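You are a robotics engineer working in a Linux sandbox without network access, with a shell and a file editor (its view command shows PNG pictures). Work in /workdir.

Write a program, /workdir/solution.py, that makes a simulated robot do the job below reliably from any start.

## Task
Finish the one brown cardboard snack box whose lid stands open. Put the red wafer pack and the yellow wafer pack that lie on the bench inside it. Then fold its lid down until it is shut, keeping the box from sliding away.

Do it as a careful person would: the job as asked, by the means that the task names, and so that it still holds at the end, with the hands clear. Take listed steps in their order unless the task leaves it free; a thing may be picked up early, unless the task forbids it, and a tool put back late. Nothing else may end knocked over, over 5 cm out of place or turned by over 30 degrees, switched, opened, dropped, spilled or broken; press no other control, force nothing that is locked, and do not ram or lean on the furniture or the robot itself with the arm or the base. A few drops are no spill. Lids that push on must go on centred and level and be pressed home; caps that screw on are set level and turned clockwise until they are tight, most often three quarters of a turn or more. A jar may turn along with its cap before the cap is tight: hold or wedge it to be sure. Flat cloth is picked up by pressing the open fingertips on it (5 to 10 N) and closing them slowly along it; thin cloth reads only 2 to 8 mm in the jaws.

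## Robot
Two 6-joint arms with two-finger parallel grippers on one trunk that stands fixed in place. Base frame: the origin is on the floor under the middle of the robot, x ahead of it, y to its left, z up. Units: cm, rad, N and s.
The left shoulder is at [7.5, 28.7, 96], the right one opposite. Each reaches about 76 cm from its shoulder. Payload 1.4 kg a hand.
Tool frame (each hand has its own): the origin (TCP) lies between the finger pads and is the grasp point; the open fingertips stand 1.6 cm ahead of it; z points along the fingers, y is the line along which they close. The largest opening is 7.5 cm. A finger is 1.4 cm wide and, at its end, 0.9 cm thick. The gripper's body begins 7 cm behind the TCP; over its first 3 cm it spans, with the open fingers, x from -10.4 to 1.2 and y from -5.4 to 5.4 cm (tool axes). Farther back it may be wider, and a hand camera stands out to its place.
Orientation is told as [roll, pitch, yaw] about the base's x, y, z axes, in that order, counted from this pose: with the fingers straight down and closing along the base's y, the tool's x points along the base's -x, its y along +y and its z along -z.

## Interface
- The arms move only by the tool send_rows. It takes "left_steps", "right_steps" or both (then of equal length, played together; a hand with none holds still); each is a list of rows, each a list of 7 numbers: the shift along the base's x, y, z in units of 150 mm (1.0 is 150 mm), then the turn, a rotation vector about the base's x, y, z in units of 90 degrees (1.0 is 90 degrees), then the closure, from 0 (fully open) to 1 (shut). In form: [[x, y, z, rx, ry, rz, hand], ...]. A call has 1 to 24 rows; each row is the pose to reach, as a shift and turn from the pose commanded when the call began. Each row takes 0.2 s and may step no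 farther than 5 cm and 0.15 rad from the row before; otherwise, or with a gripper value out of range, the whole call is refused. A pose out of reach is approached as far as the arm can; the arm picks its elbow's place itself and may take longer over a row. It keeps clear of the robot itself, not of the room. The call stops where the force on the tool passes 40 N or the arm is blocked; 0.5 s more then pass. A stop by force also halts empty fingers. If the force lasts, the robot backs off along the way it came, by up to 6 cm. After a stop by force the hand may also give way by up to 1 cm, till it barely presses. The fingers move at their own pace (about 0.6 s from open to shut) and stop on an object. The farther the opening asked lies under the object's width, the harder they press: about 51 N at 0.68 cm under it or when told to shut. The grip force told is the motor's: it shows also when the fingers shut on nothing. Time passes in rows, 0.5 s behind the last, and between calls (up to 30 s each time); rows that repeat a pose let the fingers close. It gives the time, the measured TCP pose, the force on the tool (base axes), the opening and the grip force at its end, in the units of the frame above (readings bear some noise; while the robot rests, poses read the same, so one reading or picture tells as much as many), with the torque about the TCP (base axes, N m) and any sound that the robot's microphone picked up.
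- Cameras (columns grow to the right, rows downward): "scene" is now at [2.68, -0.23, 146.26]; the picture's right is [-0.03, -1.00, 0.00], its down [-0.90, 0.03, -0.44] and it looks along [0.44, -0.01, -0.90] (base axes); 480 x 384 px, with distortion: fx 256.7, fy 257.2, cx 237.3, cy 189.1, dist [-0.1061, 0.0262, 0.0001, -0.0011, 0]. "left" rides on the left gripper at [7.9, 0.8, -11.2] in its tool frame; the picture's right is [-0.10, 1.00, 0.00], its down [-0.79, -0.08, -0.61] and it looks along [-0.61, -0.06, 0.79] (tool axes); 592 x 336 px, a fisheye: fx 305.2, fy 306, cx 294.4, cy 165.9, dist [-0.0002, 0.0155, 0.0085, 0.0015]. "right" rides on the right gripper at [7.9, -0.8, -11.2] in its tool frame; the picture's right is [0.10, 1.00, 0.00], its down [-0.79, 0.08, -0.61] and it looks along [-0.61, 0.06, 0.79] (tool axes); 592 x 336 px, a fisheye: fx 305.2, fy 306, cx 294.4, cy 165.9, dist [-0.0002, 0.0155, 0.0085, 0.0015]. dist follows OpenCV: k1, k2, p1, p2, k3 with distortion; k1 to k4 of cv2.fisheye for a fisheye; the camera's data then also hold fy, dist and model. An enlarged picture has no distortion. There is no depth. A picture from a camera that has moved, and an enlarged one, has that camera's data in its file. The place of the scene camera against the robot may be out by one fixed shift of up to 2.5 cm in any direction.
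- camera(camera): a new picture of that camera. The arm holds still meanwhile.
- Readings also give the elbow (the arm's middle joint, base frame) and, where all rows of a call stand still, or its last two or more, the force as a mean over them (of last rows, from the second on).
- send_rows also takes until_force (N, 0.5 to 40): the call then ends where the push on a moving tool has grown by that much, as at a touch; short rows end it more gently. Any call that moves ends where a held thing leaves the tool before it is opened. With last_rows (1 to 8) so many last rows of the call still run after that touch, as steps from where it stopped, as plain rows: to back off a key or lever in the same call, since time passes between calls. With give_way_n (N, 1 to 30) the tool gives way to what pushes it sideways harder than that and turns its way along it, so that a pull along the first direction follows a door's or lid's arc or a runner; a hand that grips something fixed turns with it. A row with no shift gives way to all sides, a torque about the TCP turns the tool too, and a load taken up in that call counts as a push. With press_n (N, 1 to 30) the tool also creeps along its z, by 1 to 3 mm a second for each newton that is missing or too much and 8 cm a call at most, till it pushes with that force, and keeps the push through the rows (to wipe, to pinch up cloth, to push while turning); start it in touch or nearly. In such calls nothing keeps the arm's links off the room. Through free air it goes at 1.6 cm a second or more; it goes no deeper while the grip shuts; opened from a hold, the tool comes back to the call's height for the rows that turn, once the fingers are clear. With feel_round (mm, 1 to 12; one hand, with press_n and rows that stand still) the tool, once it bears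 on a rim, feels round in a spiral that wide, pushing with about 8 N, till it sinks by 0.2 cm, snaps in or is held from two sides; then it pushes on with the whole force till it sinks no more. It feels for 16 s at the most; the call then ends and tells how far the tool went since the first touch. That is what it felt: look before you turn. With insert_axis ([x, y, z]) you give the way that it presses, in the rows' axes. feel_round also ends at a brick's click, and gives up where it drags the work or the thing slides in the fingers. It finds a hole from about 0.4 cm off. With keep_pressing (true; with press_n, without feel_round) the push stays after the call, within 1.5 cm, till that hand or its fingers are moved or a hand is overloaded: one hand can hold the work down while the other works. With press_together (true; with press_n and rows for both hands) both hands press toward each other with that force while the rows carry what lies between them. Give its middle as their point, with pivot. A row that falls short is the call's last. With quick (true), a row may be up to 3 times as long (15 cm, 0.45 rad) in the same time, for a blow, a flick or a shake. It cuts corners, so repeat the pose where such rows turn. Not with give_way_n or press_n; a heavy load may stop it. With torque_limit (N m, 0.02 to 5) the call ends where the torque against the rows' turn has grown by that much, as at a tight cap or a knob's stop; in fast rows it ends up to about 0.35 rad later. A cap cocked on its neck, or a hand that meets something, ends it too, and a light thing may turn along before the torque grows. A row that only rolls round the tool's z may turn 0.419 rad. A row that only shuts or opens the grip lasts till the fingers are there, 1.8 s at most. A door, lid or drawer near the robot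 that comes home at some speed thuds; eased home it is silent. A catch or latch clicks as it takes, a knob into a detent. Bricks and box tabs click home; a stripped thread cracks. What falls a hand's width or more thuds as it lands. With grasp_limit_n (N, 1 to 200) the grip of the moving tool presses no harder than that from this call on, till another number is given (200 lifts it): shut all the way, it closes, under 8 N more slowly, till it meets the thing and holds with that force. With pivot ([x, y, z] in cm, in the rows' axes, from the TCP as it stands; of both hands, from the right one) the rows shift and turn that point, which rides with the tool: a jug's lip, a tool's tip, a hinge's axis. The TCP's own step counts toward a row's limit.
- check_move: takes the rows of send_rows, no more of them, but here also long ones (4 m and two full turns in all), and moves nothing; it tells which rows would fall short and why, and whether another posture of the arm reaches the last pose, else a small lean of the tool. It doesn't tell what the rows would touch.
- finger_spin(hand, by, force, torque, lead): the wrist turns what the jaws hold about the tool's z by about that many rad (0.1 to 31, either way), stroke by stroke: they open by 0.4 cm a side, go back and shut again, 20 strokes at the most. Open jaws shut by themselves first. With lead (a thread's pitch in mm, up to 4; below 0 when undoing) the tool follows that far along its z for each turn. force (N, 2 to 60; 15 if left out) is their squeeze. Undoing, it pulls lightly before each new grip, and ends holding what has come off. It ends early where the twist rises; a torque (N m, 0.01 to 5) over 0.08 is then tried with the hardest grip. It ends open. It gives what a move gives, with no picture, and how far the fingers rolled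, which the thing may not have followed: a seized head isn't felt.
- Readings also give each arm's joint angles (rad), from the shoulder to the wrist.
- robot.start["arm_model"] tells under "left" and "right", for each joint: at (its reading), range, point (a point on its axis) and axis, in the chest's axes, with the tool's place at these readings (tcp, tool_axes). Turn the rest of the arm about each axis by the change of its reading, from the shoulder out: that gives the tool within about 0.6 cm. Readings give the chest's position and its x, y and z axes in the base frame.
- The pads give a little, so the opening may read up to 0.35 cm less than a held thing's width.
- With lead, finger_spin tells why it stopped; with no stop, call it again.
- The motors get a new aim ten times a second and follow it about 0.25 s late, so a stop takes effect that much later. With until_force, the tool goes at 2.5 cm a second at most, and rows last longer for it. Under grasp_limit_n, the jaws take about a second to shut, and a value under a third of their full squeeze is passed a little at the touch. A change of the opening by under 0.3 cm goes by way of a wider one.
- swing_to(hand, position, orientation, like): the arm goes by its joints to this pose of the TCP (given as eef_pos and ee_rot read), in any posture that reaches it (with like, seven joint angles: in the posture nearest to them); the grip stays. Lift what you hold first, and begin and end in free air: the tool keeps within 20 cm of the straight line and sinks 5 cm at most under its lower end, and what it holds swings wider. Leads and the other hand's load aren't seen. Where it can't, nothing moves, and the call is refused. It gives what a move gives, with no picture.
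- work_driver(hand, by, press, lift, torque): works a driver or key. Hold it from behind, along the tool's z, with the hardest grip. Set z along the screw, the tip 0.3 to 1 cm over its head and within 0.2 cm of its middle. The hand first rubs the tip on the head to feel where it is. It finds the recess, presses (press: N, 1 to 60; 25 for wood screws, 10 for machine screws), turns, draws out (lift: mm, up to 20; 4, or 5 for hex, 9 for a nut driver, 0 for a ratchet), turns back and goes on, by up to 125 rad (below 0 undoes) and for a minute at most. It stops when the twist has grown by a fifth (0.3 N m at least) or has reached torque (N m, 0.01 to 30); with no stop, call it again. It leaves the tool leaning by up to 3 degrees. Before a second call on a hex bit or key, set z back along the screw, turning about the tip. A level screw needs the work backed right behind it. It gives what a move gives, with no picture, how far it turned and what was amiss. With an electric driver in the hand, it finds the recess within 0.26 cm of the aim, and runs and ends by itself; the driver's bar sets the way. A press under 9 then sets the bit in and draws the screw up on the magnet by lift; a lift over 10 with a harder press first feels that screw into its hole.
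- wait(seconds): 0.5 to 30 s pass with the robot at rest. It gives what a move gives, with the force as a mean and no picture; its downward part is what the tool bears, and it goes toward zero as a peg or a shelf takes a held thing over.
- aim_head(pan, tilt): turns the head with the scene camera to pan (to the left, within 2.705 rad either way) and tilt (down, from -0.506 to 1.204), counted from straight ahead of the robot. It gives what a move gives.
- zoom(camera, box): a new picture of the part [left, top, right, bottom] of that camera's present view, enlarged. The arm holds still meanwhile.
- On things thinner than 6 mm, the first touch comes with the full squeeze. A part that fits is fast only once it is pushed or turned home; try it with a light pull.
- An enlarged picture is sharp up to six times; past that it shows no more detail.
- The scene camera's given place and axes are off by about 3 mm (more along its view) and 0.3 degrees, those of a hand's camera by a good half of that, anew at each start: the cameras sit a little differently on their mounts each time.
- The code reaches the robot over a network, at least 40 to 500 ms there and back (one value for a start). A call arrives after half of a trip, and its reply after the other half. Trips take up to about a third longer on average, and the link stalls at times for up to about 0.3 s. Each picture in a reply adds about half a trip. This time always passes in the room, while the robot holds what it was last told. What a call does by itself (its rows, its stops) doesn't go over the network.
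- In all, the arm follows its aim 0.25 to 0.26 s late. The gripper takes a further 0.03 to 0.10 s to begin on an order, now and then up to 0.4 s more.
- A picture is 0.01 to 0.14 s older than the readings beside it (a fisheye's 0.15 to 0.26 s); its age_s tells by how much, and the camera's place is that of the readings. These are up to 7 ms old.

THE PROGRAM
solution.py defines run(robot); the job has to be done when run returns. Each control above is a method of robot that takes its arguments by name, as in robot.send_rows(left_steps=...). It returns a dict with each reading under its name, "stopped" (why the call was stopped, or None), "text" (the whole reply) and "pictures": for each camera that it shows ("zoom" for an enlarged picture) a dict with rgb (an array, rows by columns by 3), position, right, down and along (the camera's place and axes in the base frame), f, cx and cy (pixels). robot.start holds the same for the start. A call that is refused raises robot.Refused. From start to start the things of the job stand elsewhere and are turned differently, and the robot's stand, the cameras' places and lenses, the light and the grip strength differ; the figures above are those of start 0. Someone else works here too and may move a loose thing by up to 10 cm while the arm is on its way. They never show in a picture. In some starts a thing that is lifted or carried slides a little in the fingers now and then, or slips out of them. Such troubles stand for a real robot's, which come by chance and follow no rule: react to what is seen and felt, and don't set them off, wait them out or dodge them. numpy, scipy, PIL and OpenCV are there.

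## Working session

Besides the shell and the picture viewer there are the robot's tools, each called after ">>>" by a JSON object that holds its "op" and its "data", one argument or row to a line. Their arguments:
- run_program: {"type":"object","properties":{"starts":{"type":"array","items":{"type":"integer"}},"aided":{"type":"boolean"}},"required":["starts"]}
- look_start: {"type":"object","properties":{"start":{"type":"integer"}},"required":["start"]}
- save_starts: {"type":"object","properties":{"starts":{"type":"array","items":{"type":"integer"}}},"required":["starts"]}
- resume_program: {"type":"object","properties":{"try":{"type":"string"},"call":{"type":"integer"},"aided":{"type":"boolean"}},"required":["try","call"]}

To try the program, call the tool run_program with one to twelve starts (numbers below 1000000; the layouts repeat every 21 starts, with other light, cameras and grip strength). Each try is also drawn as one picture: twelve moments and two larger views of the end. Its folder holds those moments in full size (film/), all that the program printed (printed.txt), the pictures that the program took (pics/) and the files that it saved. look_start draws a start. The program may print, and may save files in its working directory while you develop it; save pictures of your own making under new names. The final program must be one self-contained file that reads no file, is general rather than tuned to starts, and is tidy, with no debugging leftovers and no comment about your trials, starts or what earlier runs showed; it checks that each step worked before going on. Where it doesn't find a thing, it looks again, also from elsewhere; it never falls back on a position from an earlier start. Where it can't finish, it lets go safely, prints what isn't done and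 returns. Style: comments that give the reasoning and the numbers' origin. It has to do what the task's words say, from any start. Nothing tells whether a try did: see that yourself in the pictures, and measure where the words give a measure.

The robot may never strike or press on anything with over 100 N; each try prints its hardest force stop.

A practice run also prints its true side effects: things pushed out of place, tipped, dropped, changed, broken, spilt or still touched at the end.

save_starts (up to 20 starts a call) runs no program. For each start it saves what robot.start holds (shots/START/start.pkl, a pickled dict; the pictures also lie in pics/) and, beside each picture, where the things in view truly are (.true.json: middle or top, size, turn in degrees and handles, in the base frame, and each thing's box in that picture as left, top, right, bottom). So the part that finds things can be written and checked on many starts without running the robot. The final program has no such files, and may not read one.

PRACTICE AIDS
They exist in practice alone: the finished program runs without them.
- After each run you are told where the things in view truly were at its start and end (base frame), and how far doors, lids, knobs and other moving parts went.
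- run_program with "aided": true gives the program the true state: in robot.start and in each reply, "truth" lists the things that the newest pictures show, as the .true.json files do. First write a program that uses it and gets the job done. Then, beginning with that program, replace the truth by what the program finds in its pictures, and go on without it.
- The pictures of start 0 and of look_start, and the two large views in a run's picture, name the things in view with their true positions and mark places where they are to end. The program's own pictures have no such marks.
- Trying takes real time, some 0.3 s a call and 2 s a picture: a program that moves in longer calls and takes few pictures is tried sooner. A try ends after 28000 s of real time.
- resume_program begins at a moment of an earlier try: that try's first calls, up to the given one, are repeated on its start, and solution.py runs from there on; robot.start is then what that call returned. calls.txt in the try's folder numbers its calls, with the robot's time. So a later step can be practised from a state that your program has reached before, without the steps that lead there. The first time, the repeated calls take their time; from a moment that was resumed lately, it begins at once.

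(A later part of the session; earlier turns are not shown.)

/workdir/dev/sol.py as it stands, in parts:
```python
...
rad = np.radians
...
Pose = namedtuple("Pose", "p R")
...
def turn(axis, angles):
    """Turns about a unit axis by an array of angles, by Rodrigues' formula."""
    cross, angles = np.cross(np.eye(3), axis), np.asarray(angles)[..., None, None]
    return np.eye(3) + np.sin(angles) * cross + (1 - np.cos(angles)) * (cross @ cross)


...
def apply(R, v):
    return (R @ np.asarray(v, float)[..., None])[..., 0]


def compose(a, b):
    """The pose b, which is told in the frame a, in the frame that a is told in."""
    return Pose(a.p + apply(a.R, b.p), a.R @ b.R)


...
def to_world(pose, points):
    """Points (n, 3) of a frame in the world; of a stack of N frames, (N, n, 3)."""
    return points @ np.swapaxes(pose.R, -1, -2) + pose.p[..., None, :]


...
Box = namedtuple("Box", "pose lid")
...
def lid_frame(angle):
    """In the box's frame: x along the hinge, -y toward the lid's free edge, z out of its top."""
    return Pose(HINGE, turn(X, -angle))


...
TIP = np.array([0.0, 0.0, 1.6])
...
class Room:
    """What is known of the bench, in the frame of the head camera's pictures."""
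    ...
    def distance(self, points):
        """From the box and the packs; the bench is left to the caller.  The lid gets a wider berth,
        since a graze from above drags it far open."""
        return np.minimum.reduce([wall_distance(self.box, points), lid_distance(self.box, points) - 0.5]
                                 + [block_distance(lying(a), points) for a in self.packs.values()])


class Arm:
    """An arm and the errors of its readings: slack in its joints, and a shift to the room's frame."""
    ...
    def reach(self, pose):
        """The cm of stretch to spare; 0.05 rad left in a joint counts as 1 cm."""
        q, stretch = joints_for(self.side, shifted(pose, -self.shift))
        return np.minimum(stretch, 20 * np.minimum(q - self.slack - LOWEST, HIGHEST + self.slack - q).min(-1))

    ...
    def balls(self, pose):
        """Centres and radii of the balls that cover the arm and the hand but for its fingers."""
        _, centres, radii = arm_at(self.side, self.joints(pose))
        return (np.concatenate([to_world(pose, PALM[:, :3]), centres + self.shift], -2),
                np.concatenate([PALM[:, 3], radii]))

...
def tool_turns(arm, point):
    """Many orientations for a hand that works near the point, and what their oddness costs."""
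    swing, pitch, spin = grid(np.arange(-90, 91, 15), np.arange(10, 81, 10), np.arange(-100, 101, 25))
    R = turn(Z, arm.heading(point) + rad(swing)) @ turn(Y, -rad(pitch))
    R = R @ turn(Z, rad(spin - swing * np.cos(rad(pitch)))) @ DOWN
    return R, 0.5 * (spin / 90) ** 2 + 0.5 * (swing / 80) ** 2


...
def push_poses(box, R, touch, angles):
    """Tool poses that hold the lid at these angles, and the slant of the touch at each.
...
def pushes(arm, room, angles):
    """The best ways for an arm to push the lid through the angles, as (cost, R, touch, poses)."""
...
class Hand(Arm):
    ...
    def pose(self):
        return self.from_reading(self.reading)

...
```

>>> {"op": "run_program", "data": {
  "starts": [17,10,12,13,14,15,16,18,19,20],
  "aided": true
}}

```text
start 17: the program ran to its end; ended at 311 s after 133 calls; force stops 0; side effects: none; picture: runs/016_start17/film.png
truly, at the start (base frame, cm): wafer pack middle [56.9, -3.1, 72.0], turned -5.0 degrees; snack box top [61.3, 9.7, 71.1], turned -180.0 degrees; wafer pack middle [60.4, 24.4, 72.0], turned 109.0 degrees; lid middle [61.3, 1.3, 83.8], turned to 117.4 degrees (shut 0.0, open 115.0); snack box middle [61.3, 9.7, 74.2], turned -180.0 degrees
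truly, at the end (base frame, cm): wafer pack middle [63.0, 9.8, 72.1], turned -90.0 degrees; snack box top [61.3, 9.7, 71.1], turned -180.0 degrees; wafer pack middle [59.2, 10.8, 73.5], turned -180.0 degrees; lid middle [61.3, 10.8, 77.0], turned to 0.8 degrees (shut 0.0, open 115.0)
truly, parts that move: lid turns from 0 (shut) to 115 (open) degrees: 117.4 at the start, -0 to 118.1 on the way, 0.8 at the end; left front corner flap turns from 0 (shut) to 90 (open) degrees: 3.6 at the start, 3.6 to 178.2 on the way, 178.2 at the end; left side wall turns from 0 (shut) to 90 (open) degrees: 2.2 at the start, 2.2 to 2.5 on the way, 2.2 at the end; left side wall front tab turns from 0 (shut) to 60 (open) degrees: -0 at the start, -0 to -0 on the way, -0 at the end; left side wall rear tab turns from 0 (shut) to 60 (open) degrees: -0 at the start, -0 to -0 on the way, -0 at the end; front wall turns from 0 (shut) to 90 (open) degrees: 0 at the start, 0 to 0 on the way, 0 at the end; right front corner flap turns from 0 (shut) to 90 (open) degrees: 0 at the start, 0 to 0 on the way, 0 at the end; left front corner flap turns from 0 (shut) to 90 (open) degrees: 3.6 at the start, 3.6 to 3.6 on the way, 3.6 at the end
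Both packs are in the box and its lid is shut.

start 10: the program ran to its end; ended at 918 s after 375 calls; force stops 0; side effects: wafer on the floor; wafer was dropped, not set down; picture: runs/016_start10/film.png
truly, at the start (base frame, cm): wafer pack middle [54.6, -7.5, 72.0], turned 22.0 degrees; snack box top [55.5, 7.6, 71.1], turned 158.0 degrees; wafer pack middle [63.7, 28.1, 72.0], turned -3.0 degrees; lid middle [52.4, -0.2, 83.8], turned to 117.4 degrees (shut 0.0, open 115.0); snack box middle [55.5, 7.6, 74.2], turned 158.0 degrees
truly, at the end (base frame, cm): wafer pack middle [32.2, -9.9, 1.0], turned 20.0 degrees; snack box top [55.5, 7.6, 71.1], turned 158.0 degrees; wafer pack middle [63.7, 28.1, 72.0], turned -3.0 degrees; lid middle [52.4, -0.2, 83.8], turned to 117.4 degrees (shut 0.0, open 115.0)
truly, parts that move: lid turns from 0 (shut) to 115 (open) degrees: 117.4 at the start, 117.4 to 117.4 on the way, 117.4 at the end; left side wall turns from 0 (shut) to 90 (open) degrees: 2.2 at the start, 2.2 to 2.5 on the way, 2.2 at the end; left front corner flap turns from 0 (shut) to 90 (open) degrees: 3.6 at the start, 3.6 to 3.6 on the way, 3.6 at the end; left back corner flap turns from 0 (shut) to 90 (open) degrees: 0.1 at the start, 0.1 to 0.1 on the way, 0.1 at the end; left front corner flap turns from 0 (shut) to 90 (open) degrees: 178.2 at the start, 178.2 to 178.2 on the way, 178.2 at the end; left side wall front tab turns from 0 (shut) to 60 (open) degrees: -0 at the start, -0 to -0 on the way, -0 at the end; left side wall rear tab turns from 0 (shut) to 60 (open) degrees: -0 at the start, -0 to -0 on the way, -0 at the end; left front corner flap tab turns from 0 (shut) to 60 (open) degrees: -0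 at the start, -0 to -0 on the way, -0 at the end
Looking again: the left arm has no free way.
Looking again: the left arm was stopped (stopped in row 9 (left hand): the held thing left the tool; the commanded pose is now the measured one).
Looking again: the red pack cannot be found.
Looking again: the red pack cannot be found.
Looking again: the red pack cannot be found.
Looking again: the red pack cannot be found.
Looking again: the red pack cannot be found.
Looking again: the red pack cannot be found.
Looking again: the red pack cannot be found.
Looking again: the red pack cannot be found.
Looking again: the red pack cannot be found.
Looking again: the red pack cannot be found.
Looking again: the red pack cannot be found.
Looking again: the red pack cannot be found.
Looking again: the red pack cannot be found.
Looking again: the red pack cannot be found.
Not done: the red pack is not in the box; the yellow pack is not in the box; the lid is not shut.

start 12: the program ran to its end; ended at 288 s after 119 calls; force stops 0; side effects: none; picture: runs/016_start12/film.png
truly, at the start (base frame, cm): wafer pack middle [54.8, -40.3, 72.0], turned 143.0 degrees; snack box top [64.0, -1.4, 71.1], turned -175.0 degrees; wafer pack middle [48.1, 22.9, 72.0], turned -126.0 degrees; lid middle [64.8, -9.8, 83.8], turned to 117.4 degrees (shut 0.0, open 115.0)
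truly, at the end (base frame, cm): wafer pack middle [63.0, 0.4, 72.1], turned -172.0 degrees; wafer pack middle [63.6, -3.9, 72.1], turned -170.0 degrees; lid middle [63.9, -0.3, 77.0], turned to 0.8 degrees (shut 0.0, open 115.0)
truly, parts that move: lid turns from 0 (shut) to 115 (open) degrees: 117.4 at the start, 0 to 117.5 on the way, 0.8 at the end; left front corner flap turns from 0 (shut) to 90 (open) degrees: 3.6 at the start, 3.6 to 3.6 on the way, 3.6 at the end; front wall turns from 0 (shut) to 90 (open) degrees: 0 at the start, 0 to 0 on the way, 0 at the end; left front corner flap turns from 0 (shut) to 90 (open) degrees: 3.6 at the start, 3.6 to 3.6 on the way, 3.6 at the end; left side wall turns from 0 (shut) to 90 (open) degrees: 2.2 at the start, 2.2 to 2.2 on the way, 2.2 at the end; left back corner flap turns from 0 (shut) to 90 (open) degrees: 0.1 at the start, 0.1 to 0.1 on the way, 0.1 at the end; left front corner flap turns from 0 (shut) to 90 (open) degrees: 178.2 at the start, 178.2 to 178.2 on the way, 178.2 at the end; left side wall front tab turns from 0 (shut) to 60 (open) degrees: -0 at the start, -0 to -0 on the way, -0 at the end
Both packs are in the box and its lid is shut.

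start 13: the program ran to its end; ended at 230 s after 112 calls; force stops 0; side effects: none; picture: runs/016_start13/film.png
truly, at the start (base frame, cm): wafer pack middle [55.6, -33.8, 72.0], turned -44.0 degrees; snack box top [52.0, -6.1, 71.1], turned -123.0 degrees; wafer pack middle [41.0, 27.4, 72.0], turned 107.0 degrees; lid middle [59.1, -10.7, 83.8], turned to 117.4 degrees (shut 0.0, open 115.0); snack box middle [52.0, -6.1, 74.2], turned -123.0 degrees
truly, at the end (base frame, cm): wafer pack middle [52.8, -4.4, 72.1], turned -34.0 degrees; wafer pack middle [50.4, -7.9, 72.1], turned 147.0 degrees; lid middle [51.1, -5.3, 77.0], turned to 0.8 degrees (shut 0.0, open 115.0)
truly, parts that move: lid turns from 0 (shut) to 115 (open) degrees: 117.4 at the start, -0 to 117.6 on the way, 0.8 at the end; left front corner flap turns from 0 (shut) to 90 (open) degrees: 3.6 at the start, 3.6 to 3.6 on the way, 3.6 at the end; front wall turns from 0 (shut) to 90 (open) degrees: 0 at the start, 0 to 0 on the way, 0 at the end; right front corner flap turns from 0 (shut) to 90 (open) degrees: 0 at the start, 0 to 0 on the way, 0 at the end; left front corner flap tab turns from 0 (shut) to 60 (open) degrees: -0 at the start, -0 to -0 on the way, -0 at the end; left front corner flap turns from 0 (shut) to 90 (open) degrees: 3.6 at the start, 3.6 to 3.6 on the way, 3.6 at the end; left front corner flap turns from 0 (shut) to 90 (open) degrees: 1.1 at the start, 1.1 to 1.1 on the way, 1.1 at the end; front wall turns from 0 (shut) to 90 (open) degrees: 0 at the start, 0 to 0 on the way, 0 at the end
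Both packs are in the box and its lid is shut.

start 14: the program ran to its end; ended at 243 s after 122 calls; force stops 0; side effects: none; picture: runs/016_start14/film.png
truly, at the start (base frame, cm): wafer pack middle [45.8, -20.4, 72.0], turned 129.0 degrees; snack box top [52.6, -0.6, 71.1], turned -64.0 degrees; wafer pack middle [62.4, 16.0, 72.0], turned 84.0 degrees; lid middle [60.1, 3.1, 83.8], turned to 117.4 degrees (shut 0.0, open 115.0); snack box middle [52.6, -0.6, 74.2], turned -64.0 degrees
truly, at the end (base frame, cm): wafer pack middle [51.7, 1.1, 72.1], turned -153.0 degrees; snack box top [52.7, -0.8, 71.1], turned -64.0 degrees; wafer pack middle [53.9, -2.6, 72.1], turned -153.0 degrees; lid middle [51.8, -1.2, 77.0], turned to 0.8 degrees (shut 0.0, open 115.0)
truly, parts that move: lid turns from 0 (shut) to 115 (open) degrees: 117.4 at the start, -0 to 118.6 on the way, 0.8 at the end; left front corner flap turns from 0 (shut) to 90 (open) degrees: 3.6 at the start, 3.6 to 178.2 on the way, 178.2 at the end; left front corner flap tab turns from 0 (shut) to 60 (open) degrees: -0 at the start, -0 to -0 on the way, -0 at the end; left front corner flap turns from 0 (shut) to 90 (open) degrees: 3.6 at the start, 3.6 to 3.6 on the way, 3.6 at the end; left front corner flap turns from 0 (shut) to 90 (open) degrees: 1.1 at the start, 1.1 to 1.1 on the way, 1.1 at the end; left side wall front tab turns from 0 (shut) to 60 (open) degrees: -0 at the start, -0 to -0 on the way, -0 at the end; front wall turns from 0 (shut) to 90 (open) degrees: 0 at the start, 0 to 0 on the way, 0 at the end; front wall turns from 0 (shut) to 90 (open) degrees: 0 at the start, 0 to 0 on the way, 0 at the end
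Both packs are in the box and its lid is shut.

start 15: the program ran to its end; ended at 274 s after 114 calls; force stops 0; side effects: none; picture: runs/016_start15/film.png
truly, at the start (base frame, cm): wafer pack middle [57.9, -11.3, 72.0], turned 61.0 degrees; snack box top [47.3, 2.7, 71.1], turned -99.0 degrees; wafer pack middle [61.9, 29.1, 72.0], turned 124.0 degrees; lid middle [55.6, 1.4, 83.8], turned to 117.3 degrees (shut 0.0, open 115.0); snack box middle [47.3, 2.7, 74.2], turned -99.0 degrees
truly, at the end (base frame, cm): wafer pack middle [46.8, 0.4, 72.1], turned -8.0 degrees; snack box top [47.3, 2.7, 71.1], turned -98.0 degrees; wafer pack middle [47.6, 4.9, 72.1], turned 172.0 degrees; lid middle [46.3, 2.9, 77.0], turned to 0.8 degrees (shut 0.0, open 115.0)
truly, parts that move: lid turns from 0 (shut) to 115 (open) degrees: 117.3 at the start, -0 to 119 on the way, 0.8 at the end; front wall turns from 0 (shut) to 90 (open) degrees: 0 at the start, 0 to 0 on the way, 0 at the end; left front corner flap turns from 0 (shut) to 90 (open) degrees: 3.6 at the start, 3.6 to 178.2 on the way, 3.6 at the end; right front corner flap turns from 0 (shut) to 90 (open) degrees: 0 at the start, 0 to 0 on the way, 0 at the end; left side wall turns from 0 (shut) to 90 (open) degrees: 2.5 at the start, 2.2 to 2.5 on the way, 2.2 at the end; right side wall turns from 0 (shut) to 90 (open) degrees: 0 at the start, 0 to 0 on the way, 0 at the end; left front corner flap turns from 0 (shut) to 90 (open) degrees: 3.6 at the start, 3.6 to 3.6 on the way, 3.6 at the end; left front corner flap turns from 0 (shut) to 90 (open) degrees: 1.1 at the start, 1.1 to 1.1 on the way, 1.1 at the end
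Both packs are in the box and its lid is shut.

start 16: the program ran to its end; ended at 281 s after 112 calls; force stops 0; side effects: none; picture: runs/016_start16/film.png
truly, at the start (base frame, cm): wafer pack middle [52.2, -27.9, 72.0], turned -56.0 degrees; snack box top [50.8, 3.8, 71.1], turned 8.0 degrees; wafer pack middle [66.0, 11.7, 72.0], turned 141.0 degrees; lid middle [49.6, 12.1, 83.8], turned to 117.4 degrees (shut 0.0, open 115.0); snack box middle [50.8, 3.8, 74.2], turned 8.0 degrees
truly, at the end (base frame, cm): wafer pack middle [50.1, 6.6, 72.1], turned 11.0 degrees; snack box top [51.0, 3.1, 71.1], turned 10.0 degrees; wafer pack middle [51.0, 1.0, 72.1], turned -173.0 degrees; lid middle [51.2, 2.1, 77.0], turned to 0.8 degrees (shut 0.0, open 115.0)
truly, parts that move: lid turns from 0 (shut) to 115 (open) degrees: 117.4 at the start, -0 to 119.1 on the way, 0.8 at the end; left front corner flap turns from 0 (shut) to 90 (open) degrees: 3.6 at the start, 3.6 to 178.2 on the way, 3.6 at the end; left side wall front tab turns from 0 (shut) to 60 (open) degrees: -0 at the start, -0 to -0 on the way, -0 at the end; left side wall rear tab turns from 0 (shut) to 60 (open) degrees: -0 at the start, -0 to -0 on the way, -0 at the end; front wall turns from 0 (shut) to 90 (open) degrees: 0 at the start, 0 to 0 on the way, 0 at the end; right front corner flap turns from 0 (shut) to 90 (open) degrees: 0 at the start, 0 to 0 on the way, 0 at the end; left side wall turns from 0 (shut) to 90 (open) degrees: 2.5 at the start, 2.2 to 2.5 on the way, 2.2 at the end; front wall turns from 0 (shut) to 90 (open) degrees: 0 at the start, 0 to 0 on the way, 0 at the end
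Both packs are in the box and its lid is shut.

start 18: the program ran to its end; ended at 352 s after 121 calls; force stops 0; side effects: none; picture: runs/016_start18/film.png
truly, at the start (base frame, cm): wafer pack middle [56.1, -26.9, 72.0], turned 86.0 degrees; snack box top [58.6, 9.3, 71.1], turned -90.0 degrees; wafer pack middle [51.8, 26.1, 72.0], turned 91.0 degrees; lid middle [67.0, 9.3, 83.8], turned to 117.4 degrees (shut 0.0, open 115.0); snack box middle [58.6, 9.3, 74.2], turned -90.0 degrees
truly, at the end (base frame, cm): wafer pack middle [58.1, 12.3, 72.1], turned -180.0 degrees; snack box top [58.6, 9.6, 71.1], turned -90.0 degrees; wafer pack middle [58.5, 6.7, 72.1], turned -180.0 degrees; lid middle [67.2, 9.6, 83.7], turned to 119.4 degrees (shut 0.0, open 115.0)
truly, parts that move: lid turns from 0 (shut) to 115 (open) degrees: 117.4 at the start, 117.4 to 119.4 on the way, 119.4 at the end; left side wall turns from 0 (shut) to 90 (open) degrees: 2.2 at the start, 2.2 to 2.5 on the way, 2.2 at the end; left front corner flap turns from 0 (shut) to 90 (open) degrees: 3.6 at the start, 3.6 to 3.6 on the way, 3.6 at the end; left back corner flap turns from 0 (shut) to 90 (open) degrees: 0.1 at the start, 0.1 to 0.1 on the way, 0.1 at the end; left front corner flap turns from 0 (shut) to 90 (open) degrees: 178.2 at the start, 178.2 to 178.2 on the way, 178.2 at the end; left front corner flap turns from 0 (shut) to 90 (open) degrees: 1.1 at the start, 1.1 to 1.1 on the way, 1.1 at the end; left side wall front tab turns from 0 (shut) to 60 (open) degrees: -0 at the start, -0 to -0 on the way, -0 at the end; left front corner flap tab turns from 0 (shut) to 60 (open) degrees: 0 at the start, 0 to 0 on the way, -0 at the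 end
Looking again: no hand can get behind the lid.
Looking again: no hand can get behind the lid.
Looking again: no hand can get behind the lid.
Looking again: no hand can get behind the lid.
Looking again: no hand can get behind the lid.
Looking again: no hand can get behind the lid.
Looking again: no hand can get behind the lid.
Looking again: no hand can get behind the lid.
Looking again: no hand can get behind the lid.
Looking again: no hand can get behind the lid.
Looking again: no hand can get behind the lid.
Looking again: no hand can get behind the lid.
Looking again: no hand can get behind the lid.
Looking again: no hand can get behind the lid.
Not done: the lid is not shut.

start 19: the program ran to its end; ended at 236 s after 116 calls; force stops 0; side effects: none; picture: runs/016_start19/film.png
truly, at the start (base frame, cm): wafer pack middle [66.8, -23.6, 72.0], turned 170.0 degrees; snack box top [52.2, -6.6, 71.1], turned -118.0 degrees; wafer pack middle [62.4, 22.6, 72.0], turned 157.0 degrees; lid middle [59.6, -10.6, 83.8], turned to 117.4 degrees (shut 0.0, open 115.0); snack box middle [52.2, -6.6, 74.2], turned -118.0 degrees
truly, at the end (base frame, cm): wafer pack middle [50.6, -9.4, 72.1], turned 152.0 degrees; lid middle [51.3, -5.9, 77.0], turned to 0.8 degrees (shut 0.0, open 115.0)
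truly, parts that move: lid turns from 0 (shut) to 115 (open) degrees: 117.4 at the start, -0 to 117.7 on the way, 0.8 at the end; left front corner flap turns from 0 (shut) to 90 (open) degrees: 3.6 at the start, 3.6 to 178.2 on the way, 3.6 at the end; left front corner flap tab turns from 0 (shut) to 60 (open) degrees: -0 at the start, -0 to -0 on the way, -0 at the end; left front corner flap turns from 0 (shut) to 90 (open) degrees: 3.6 at the start, 3.6 to 3.6 on the way, 3.6 at the end; left front corner flap turns from 0 (shut) to 90 (open) degrees: 1.1 at the start, 1.1 to 1.1 on the way, 1.1 at the end; front wall turns from 0 (shut) to 90 (open) degrees: 0 at the start, 0 to 0 on the way, 0 at the end; front wall turns from 0 (shut) to 90 (open) degrees: 0 at the start, 0 to 0 on the way, 0 at the end; right front corner flap turns from 0 (shut) to 90 (open) degrees: 0 at the start, 0 to 0 on the way, 0 at the end
Both packs are in the box and its lid is shut.

start 20: the program ran to its end; ended at 281 s after 116 calls; force stops 0; side effects: none; picture: runs/016_start20/film.png
truly, at the start (base frame, cm): wafer pack middle [42.6, -33.8, 72.0], turned -125.0 degrees; snack box top [51.1, -8.4, 71.1], turned -128.0 degrees; wafer pack middle [60.4, 15.5, 72.0], turned -165.0 degrees; lid middle [57.7, -13.6, 83.8], turned to 117.4 degrees (shut 0.0, open 115.0); snack box middle [51.1, -8.4, 74.2], turned -128.0 degrees
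truly, at the end (base frame, cm): wafer pack middle [52.5, -6.6, 72.1], turned 142.0 degrees; wafer pack middle [49.1, -10.5, 72.1], turned 141.0 degrees; lid middle [50.3, -7.6, 77.0], turned to 0.8 degrees (shut 0.0, open 115.0)
truly, parts that move: lid turns from 0 (shut) to 115 (open) degrees: 117.4 at the start, -0 to 117.5 on the way, 0.8 at the end; left front corner flap turns from 0 (shut) to 90 (open) degrees: 3.6 at the start, 3.6 to 178.2 on the way, 3.6 at the end; front wall turns from 0 (shut) to 90 (open) degrees: 0 at the start, 0 to 0 on the way, 0 at the end; left front corner flap tab turns from 0 (shut) to 60 (open) degrees: -0 at the start, -0 to -0 on the way, -0 at the end; left front corner flap turns from 0 (shut) to 90 (open) degrees: 3.6 at the start, 3.6 to 3.6 on the way, 3.6 at the end; left front corner flap turns from 0 (shut) to 90 (open) degrees: 1.1 at the start, 1.1 to 1.1 on the way, 1.1 at the end; front wall turns from 0 (shut) to 90 (open) degrees: 0 at the start, 0 to 0 on the way, 0 at the end; front wall turns from 0 (shut) to 90 (open) degrees: 0 at the start, 0 to 0 on the way, 0 at the end
Both packs are in the box and its lid is shut.
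```

```bash
cd /workdir; python3 dev/sm.py 016 | cut -c1-330; sed -n 10,62p runs/016_start10/log.txt | cut -c1-200
```

```text
016_start10 Flr Flr !the left arm has no free way STOP !the left arm was stopped (stopped in row 9 (left hand): the held thing left the tool; the commanded pose is now the measured one) pack:v044=0 pack:v047=0 pack:v050=0 pack:v055=0 pack:v058=0 pack:v062=0 !the red pack cannot be found pack:v069=0 pack:v072=0 pack:v075=0 pack:v
016_start12 Frr R5.7 Fly R6.5 C1.3r8 thud t285.4
016_start13 Frr R1.8 Fly R2.7 C2.2r8 thud t228.0
016_start14 Frr R1.8 Fly R4.2 C2.5l8 thud t241.0
016_start15 Frr Frr R2.4 Fly R2.9 C3.0r8 thud t270.6
016_start16 Frr R3.8 Fly R4.3 C1.1l8 thud t278.7
016_start17 DRAG Flr R4.9 Fly R5.8 C1.4r8 thud t308.9
016_start18 Frr arby:v012=0.38 arby:v012=0.38 R5.1 Fly R3.2 Cnone Cnone !no hand can get behind the lid Cnone Cnone !no hand can get behind the lid Cnone Cnone !no hand can get behind the lid Cnone Cnone !no hand can get behind the lid Cnone Cnone !no hand can get behind the lid Cnone Cnone !no hand can get behind the lid Cnone 
016_start19 Frr Frr held:v035=0.79 held:v038=0.81 R2.0 Fly R5.6 C2.3r8 thud t233.2
016_start20 Frr Frr R1.8 Fly R3.7 C1.5r8 t278.2
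   - costs_of_sides red -> [1.05 0.   1.78 0.92]  [2.8s]
   - direct_plan red [1.05 0.   1.78 0.92] -> Plan(9.4 left G(3.8 P([52.9 -8.  75.1] z[ 0.67  0.2  -0.72] y-153) roll -5 [-3.34 -1.    3.58]) None)  [7.9s]
   - relay_plan red [1.05 0.   1.78 0.92] 9.42 -> None  [1.3s]
   > fetch red left G(3.8 P([52.9 -8.  75.1] z[ 0.67  0.2  -0.72] y-153) roll -5 [-3.34 -1.    3.58])
     > visit_box left
       - travel left P([55.5 12.1 92.5] z[ 0.37 -0.16 -0.91] y-160) -> None err [-0.18  0.07  0.77] 0.5 lead [0.  0.  0.4] w7.46 [0.1s]
       - fit_nearby v012 -> Fit(0.57 n268 P([54.8  7.7 70.9] z[ 0.01 -0.    1.  ] y157))  [0.9s]
       - align left P([54.8  7.7 70.9] z[ 0.01 -0.    1.  ] y157) P([57.1  8.5 72.9] z[0. 0. 1.] y159) -> None shift [1.41 0.86 1.84] slack [-0.88  0.69  1.56] [0.0s]
     - travel left P([48.2 -9.4 80.1] z[ 0.67  0.2  -0.72] y-153) -> None err [ 0.06 -0.34  1.23] 0.9 lead [0.  0.  0.4] w6.2 [0.8s]
     - find_pack v016 red -> Fit(1.05 n141 P([56.3 -6.7 74.2] z[-0.02  0.02  1.  ] y22))  [0.2s]
     - settle left P([51.  -8.7 77.6] z[ 0.67  0.21 -0.72] y-153) -> None err [-0.12  0.12 -0.42] 0.3 lead [-0.04  0.17 -0.6 ] w6.2 [0.1s]
        T pack [47.1, -2.0, 72.0] 13.0 0 box [55.5, 7.6, 71.1] 158.0 pack [63.7, 28.1, 72.0] -3.0 0 lid 117.4 
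     - find_pack v021 red -> Fit(0.97 n142 P([48.8 -1.2 74.1] z[-0.01 -0.    1.  ] y13))  [0.4s]
   < fetch  -> False  [4.3s]
   - direct_plan red [1.05 0.   1.78 0.92] -> Plan(10.5 left G(4.9 P([45.4 -2.1 75. ] z[ 0.62  0.32 -0.72] y-153) roll 0 [-1.67 -0.86  4.64]) None)  [1.9s]
   - relay_plan red [1.05 0.   1.78 0.92] 10.47 -> None  [2.2s]
   > fetch red left G(4.9 P([45.4 -2.1 75. ] z[ 0.62  0.32 -0.72] y-153) roll 0 [-1.67 -0.86  4.64])
     - travel left P([41.1 -4.3 80.1] z[ 0.62  0.32 -0.72] y-153) -> None err [-0.15  0.27 -0.33] 1.0 lead [0.  0.  0.4] w6.2 [0.1s]
     - find_pack v025 red -> Fit(0.97 n177 P([48.9 -1.5 74.2] z[-0.01  0.01  1.  ] y13))  [1.2s]
     - settle left P([43.6 -3.3 77.3] z[ 0.62  0.31 -0.72] y-153) -> None err [-0.03  0.03  0.13] 0.1 lead [-0.07  0.16 -0.46] w6.2 [0.0s]
     - find_pack v028 red -> Fit(0.99 n177 P([48.9 -1.2 74.2] z[-0.01  0.01  1.  ] y13))  [0.1s]
     - settle left P([45.5 -2.2 75.1] z[ 0.62  0.32 -0.72] y-153) -> None err [-0.05  0.13  0.05] 0.4 lead [-0.07  0.16 -0.46] w6.2 [0.0s]
     - find_pack v030 red -> Fit(1.02 n177 P([48.9 -1.3 74.2] z[-0.01  0.    1.  ] y13))  [0.2s]
     - settle left P([45.5 -2.2 75.1] z[ 0.62  0.32 -0.72] y-153) -> None err [0.   0.17 0.05] 0.4 lead [-0.07  0.16 -0.46] w6.2 [0.0s]
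        T pack [47.2, -1.2, 72.0] 26.0 0 box [55.5, 7.6, 71.1] 158.0 pack [63.7, 28.1, 72.0] -3.0 0 lid 117.4 
     - work_jaws left -> None 3.93 [0.0s]
        T pack [45.2, -1.3, 75.0] 27.0 2 box [55.5, 7.6, 71.1] 158.0 pack [63.7, 28.1, 72.0] -3.0 0 lid 117.4 
     - find_held v034 red P([-1.8 -0.   3. ] z[-0.7   0.01 -0.72] y-180) -> Fit(1.03 n102 P([-2.2  0.   3.4] z[-0.69  0.01 -0.72] y-179))  [0.1s]
     - sight_load left v034 -> None P([-2.2  0.   3.4] z[-0.69  0.01 -0.72] y-179) w3.93 [0.1s]
   < fetch  -> True  [3.0s]
   > put_in_box left [1.05 0.   1.78 0.92]
     ! travel the left arm has no free way
   ! put_in_box the left arm has no free way
 ! stow the left arm has no free way
 > survey 
      T pack [45.2, -1.3, 75.1] 27.0 2 box [55.5, 7.6, 71.1] 158.0 pack [63.7, 28.1, 72.0] -3.0 0 lid 117.4 
   - fit_nearby v035 -> Fit(0.62 n155 P([57.1  8.5 72.9] z[ 0. -0.  1.] y158))  [0.4s]
   - measure_box Box(P([57.1  8.5 72.9] z[0. 0. 1.] y159) lid 117.5) -> Box(P([57.1  8.5 72.9] z[0. 0. 1.] y158) lid 117.5)  [1.5s]
      T pack [32.2, -9.9, 1.0] 20.0 180 box [55.5, 7.6, 71.1] 158.0 pack [63.7, 28.1, 72.0] -3.0 0 lid 117.4 
      !! stopped in row 9 (left hand): the held thing left the tool; the commanded pose is now the measured one ["left joints allow a turn about the tool's z of: [3.665, -0.524]", 'heard: thud, thud',
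   ! travel the left arm was stopped (stopped in row 9 (left hand): the held thing left the tool; the commanded pose is now the measured one)
 ! survey the left arm was stopped (stopped in row 9 (left hand): the held thing left the tool; the commanded pose is now the measured one)
 > survey 
   - fit_nearby v037 -> Fit(0.65 n155 P([57.1  8.5 72.9] z[ 0. -0.  1.] y158))  [0.4s]
   - measure_box Box(P([57.1  8.5 72.9] z[0. 0. 1.] y158) lid 117.5) -> Box(P([57.1  8.5 72.9] z[0. 0. 1.] y158) lid 117.5)  [1.4s]
   - travel left P([ 24.6  47.1 101.8] z[ 0.01  0.02 -1.  ] y-178) 4.00 -> None err [ 0.11  0.19 -0.32] 1.0 lead [0.  0.  0.4] w0.08 [0.2s]
   - fit_nearby v040 -> Fit(0.71 n327 P([57.1  8.5 72.9] z[-0.   -0.01  1.  ] y159))  [0.7s]
   - measure_box Box(P([57.1  8.5 72.9] z[0. 0. 1.] y158) lid 117.5) -> Box(P([57.1  8.5 72.9] z[0. 0. 1.] y159) lid 117.5)  [2.1s]
   > find_packs 
     - find_pack v042 yellow -> Fit(0.94 n177 P([65.9 29.3 73.4] z[ 0.01 -0.02  1.  ] y177))  [8.2s]
 > stow red
   > look_for left red
     > visit_box left red
```

```bash
cd /workdir/dev; grep -n "align\|measure_box" ../runs/016_start18/log.txt | tail -22 | head -10 | cut -c1-200; export OMP_NUM_THREADS=1 OPENBLAS_NUM_THREADS=1; cat > t8.py <<'E'
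from sol import *
import multiprocessing as mp,sys
arms=[Arm('left'),Arm('right')]
def f(a):
    x,y,yaw=a; o=''
    for lid in (119,105,92):
        room=Room(Box(Pose(np.array([x,y,71.]),turn(Z,rad(yaw))),rad(lid)),{})
        ang=np.linspace(rad(lid),rad(45),7); c=[w[0] for arm in arms for w in pushes(arm,room,ang)]
        o+=f'{min(c):4.1f} ' if c else '  -  '
    return o
if __name__=='__main__':
  with mp.Pool(2) as p:
    for y in (0,9):
      for x in (55,58,61,64):
        print(x,y,' | '.join(p.map(f,[(x,y,yaw) for yaw in (-30,-50,-70,-90,-110,-130)])),flush=True)
E
time python3 t8.py
```

```text
42:     - align right P([59.6  8.2 72.4] z[-0.01  0.    1.  ] y-90) P([59.7  8.  72.7] z[0. 0. 1.] y-90) -> None shift [-1.27 -1.89  1.63] slack [-3.9  -0.07  0.84] [0.0s]
53:         - align right P([59.2  8.1 72.7] z[0.01 0.01 1.  ] y-90) P([59.7  8.  72.7] z[0. 0. 1.] y-90) -> None shift [-1.17 -2.15  1.44] slack [-4.48  0.16  0.91] [0.0s]
60:   - measure_box Box(P([59.7  8.  72.7] z[0. 0. 1.] y-90) lid 117.5) -> None  [0.5s]
66:   - measure_box Box(P([59.7  8.  72.7] z[0. 0. 1.] y-90) lid 117.5) -> Box(P([59.7  8.  72.7] z[0. 0. 1.] y-90) lid 117.5)  [1.6s]
77:       - align left P([58.6  8.5 71.3] z[-0.01  0.02  1.  ] y-88) P([59.7  8.  72.7] z[0. 0. 1.] y-90) -> None shift [ 1.52 -1.25  1.54] slack [ 0.86  0.18 -2.08] [0.0s]
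97:     - align left P([59.7  7.7 72.6] z[0.   0.01 1.  ] y-90) P([59.7  8.  72.7] z[0. 0. 1.] y-90) -> None shift [ 1.38 -1.28  1.56] slack [ 0.89  0.91 -2.16] [0.0s]
109:         - align left P([59.7  8.6 72.8] z[ 0. -0.  1.] y-90) P([59.7  8.  72.7] z[0. 0. 1.] y-90) -> None shift [ 1.27 -1.84  1.39] slack [ 0.66  0.92 -1.68] [0.0s]
116:   - measure_box Box(P([59.7  8.  72.7] z[0. 0. 1.] y-90) lid 117.5) -> Box(P([59.6  8.2 72.7] z[0. 0. 1.] y-90) lid 72.0)  [1.4s]
119:   - measure_box Box(P([59.6  8.2 72.7] z[0. 0. 1.] y-90) lid 72.0) -> Box(P([59.6  8.2 72.7] z[0. 0. 1.] y-90) lid 119.0)  [2.5s]
127:   - measure_box Box(P([59.6  8.2 72.7] z[0. 0. 1.] y-90) lid 119.0) -> Box(P([59.6  8.2 72.7] z[0. 0. 1.] y-90) lid 118.5)  [1.8s]
55 0  0.3  0.0  0.0  |  1.1  0.5  0.1  |  2.0  1.4  1.0  |  3.6  2.6  2.2  |  2.0  1.4  1.0  |  1.1  0.5  0.1 
58 0  0.3  0.1  0.0  |  1.3  0.9  0.3  |  2.2  2.0  1.0  |   -   4.1  2.9  |  2.2  2.0  1.0  |  1.3  0.9  0.3 
61 0  0.5  0.3  0.2  |  1.6  1.1  0.8  |  3.0  2.5  1.8  |   -    -    -   |  3.0  2.5  1.8  |  1.6  1.1  0.8 
64 0  1.1  0.8  0.3  |  2.0  1.5  1.1  |  4.3  2.8  2.5  |   -    -    -   |  4.3  2.8  2.5  |  2.0  1.5  1.1 
55 9  0.3  0.1  0.0  |  1.0  0.4  0.1  |  1.9  1.3  0.5  |  3.7  2.9  1.8  |  2.2  1.5  1.3  |  1.2  0.9  0.3 
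58 9  0.4  0.2  0.0  |  1.4  0.9  0.2  |  2.3  1.7  1.3  |   -   3.6  2.6  |  2.7  2.0  1.5  |  1.5  1.1  0.9 
61 9  0.7  0.3  0.0  |  1.6  1.1  0.7  |  3.0  2.4  1.9  |   -   5.1  3.4  |  3.6  2.5  2.2  |  1.6  1.5  1.0 
64 9  1.2  0.4  0.3  |  1.8  1.5  0.9  |  3.6  3.4  2.2  |   -    -    -   |   -   3.4  3.0  |  2.1  1.7  1.4 
real	6m15.064s
user	11m47.647s
sys	0m0.504s
```

```bash
cd /workdir/dev; export OMP_NUM_THREADS=1 OPENBLAS_NUM_THREADS=1; cat > t9.py <<'E'
from sol import *
import sys
np.set_printoptions(precision=2,suppress=True,linewidth=200)
for x,y,lid in ((58,9,119),(61,0,119),(64,0,119),(64,9,119)):
  room=Room(Box(Pose(np.array([x,y,71.]),turn(Z,rad(-90))),rad(lid)),{}); arm=Arm('left'); angles=np.array([room.box.lid])
  turns,odd=tool_turns(arm,room.box.pose.p); L=compose(room.box.pose,lid_frame(angles))
  for touch in [(0,9.4),(-4.7,9.2),(-4.7,7),(-5.3,5.5),(-5.3,4)]:
    first=Pose(to_world(L,np.array([[touch[0],-touch[1],1.5]]))[0,0]-apply(turns,TIP),turns); res=[]
    for k in np.flatnonzero(arm.reach(first)>0):
        P,sl=push_poses(room.box,turns[k],touch,angles); c,r=arm.balls(P)
        res.append((np.degrees(sl[0]),arm.reach(P)[0],(np.minimum(room.distance(c[0]),c[0,:,2]-71)-r).min(),k))
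    res=np.array(res); ok=res[(res[:,1]>1.5)&(res[:,2]>0.3)]
    b=ok[ok[:,0].argmin()] if len(ok) else None
    print(x,y,touch,len(res),len(ok),b,None if b is None else (turns[int(b[3])][:,2],turns[int(b[3])][:,0]))
E
python3 t9.py
```

```text
58 9 (0, 9.4) 237 0 None None
58 9 (-4.7, 9.2) 267 11 [ 43.98   3.23   3.21 359.  ] (array([ 0.61, -0.78, -0.17]), array([-0.73, -0.63,  0.26]))
58 9 (-4.7, 7) 302 15 [ 43.98   3.93   3.21 359.  ] (array([ 0.61, -0.78, -0.17]), array([-0.73, -0.63,  0.26]))
58 9 (-5.3, 5.5) 321 24 [ 38.74   2.31   3.52 284.  ] (array([ 0.38, -0.91, -0.17]), array([-0.56, -0.08, -0.83]))
58 9 (-5.3, 4) 341 23 [ 38.74   2.89   2.21 284.  ] (array([ 0.38, -0.91, -0.17]), array([-0.56, -0.08, -0.83]))
61 0 (0, 9.4) 112 0 None None
61 0 (-4.7, 9.2) 147 0 None None
61 0 (-4.7, 7) 171 1 [ 43.23   1.67   2.26 431.  ] (array([ 0.71, -0.68, -0.17]), array([-0.65, -0.73,  0.21]))
61 0 (-5.3, 5.5) 199 7 [ 43.23   2.77   2.86 431.  ] (array([ 0.71, -0.68, -0.17]), array([-0.65, -0.73,  0.21]))
61 0 (-5.3, 4) 209 11 [ 43.23   3.15   2.95 431.  ] (array([ 0.71, -0.68, -0.17]), array([-0.65, -0.73,  0.21]))
64 0 (0, 9.4) 56 0 None None
64 0 (-4.7, 9.2) 91 0 None None
64 0 (-4.7, 7) 120 0 None None
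64 0 (-5.3, 5.5) 135 0 None None
64 0 (-5.3, 4) 147 1 [ 61.26   1.64   0.78 503.  ] (array([ 0.87, -0.45, -0.17]), array([-0.43, -0.89,  0.17]))
64 9 (0, 9.4) 121 0 None None
64 9 (-4.7, 9.2) 144 0 None None
64 9 (-4.7, 7) 168 0 None None
64 9 (-5.3, 5.5) 189 2 [ 57.12   2.12   1.65 431.  ] (array([ 0.81, -0.56, -0.17]), array([-0.53, -0.82,  0.21]))
64 9 (-5.3, 4) 206 2 [ 57.12   2.5    1.8  431.  ] (array([ 0.81, -0.56, -0.17]), array([-0.53, -0.82,  0.21]))
```

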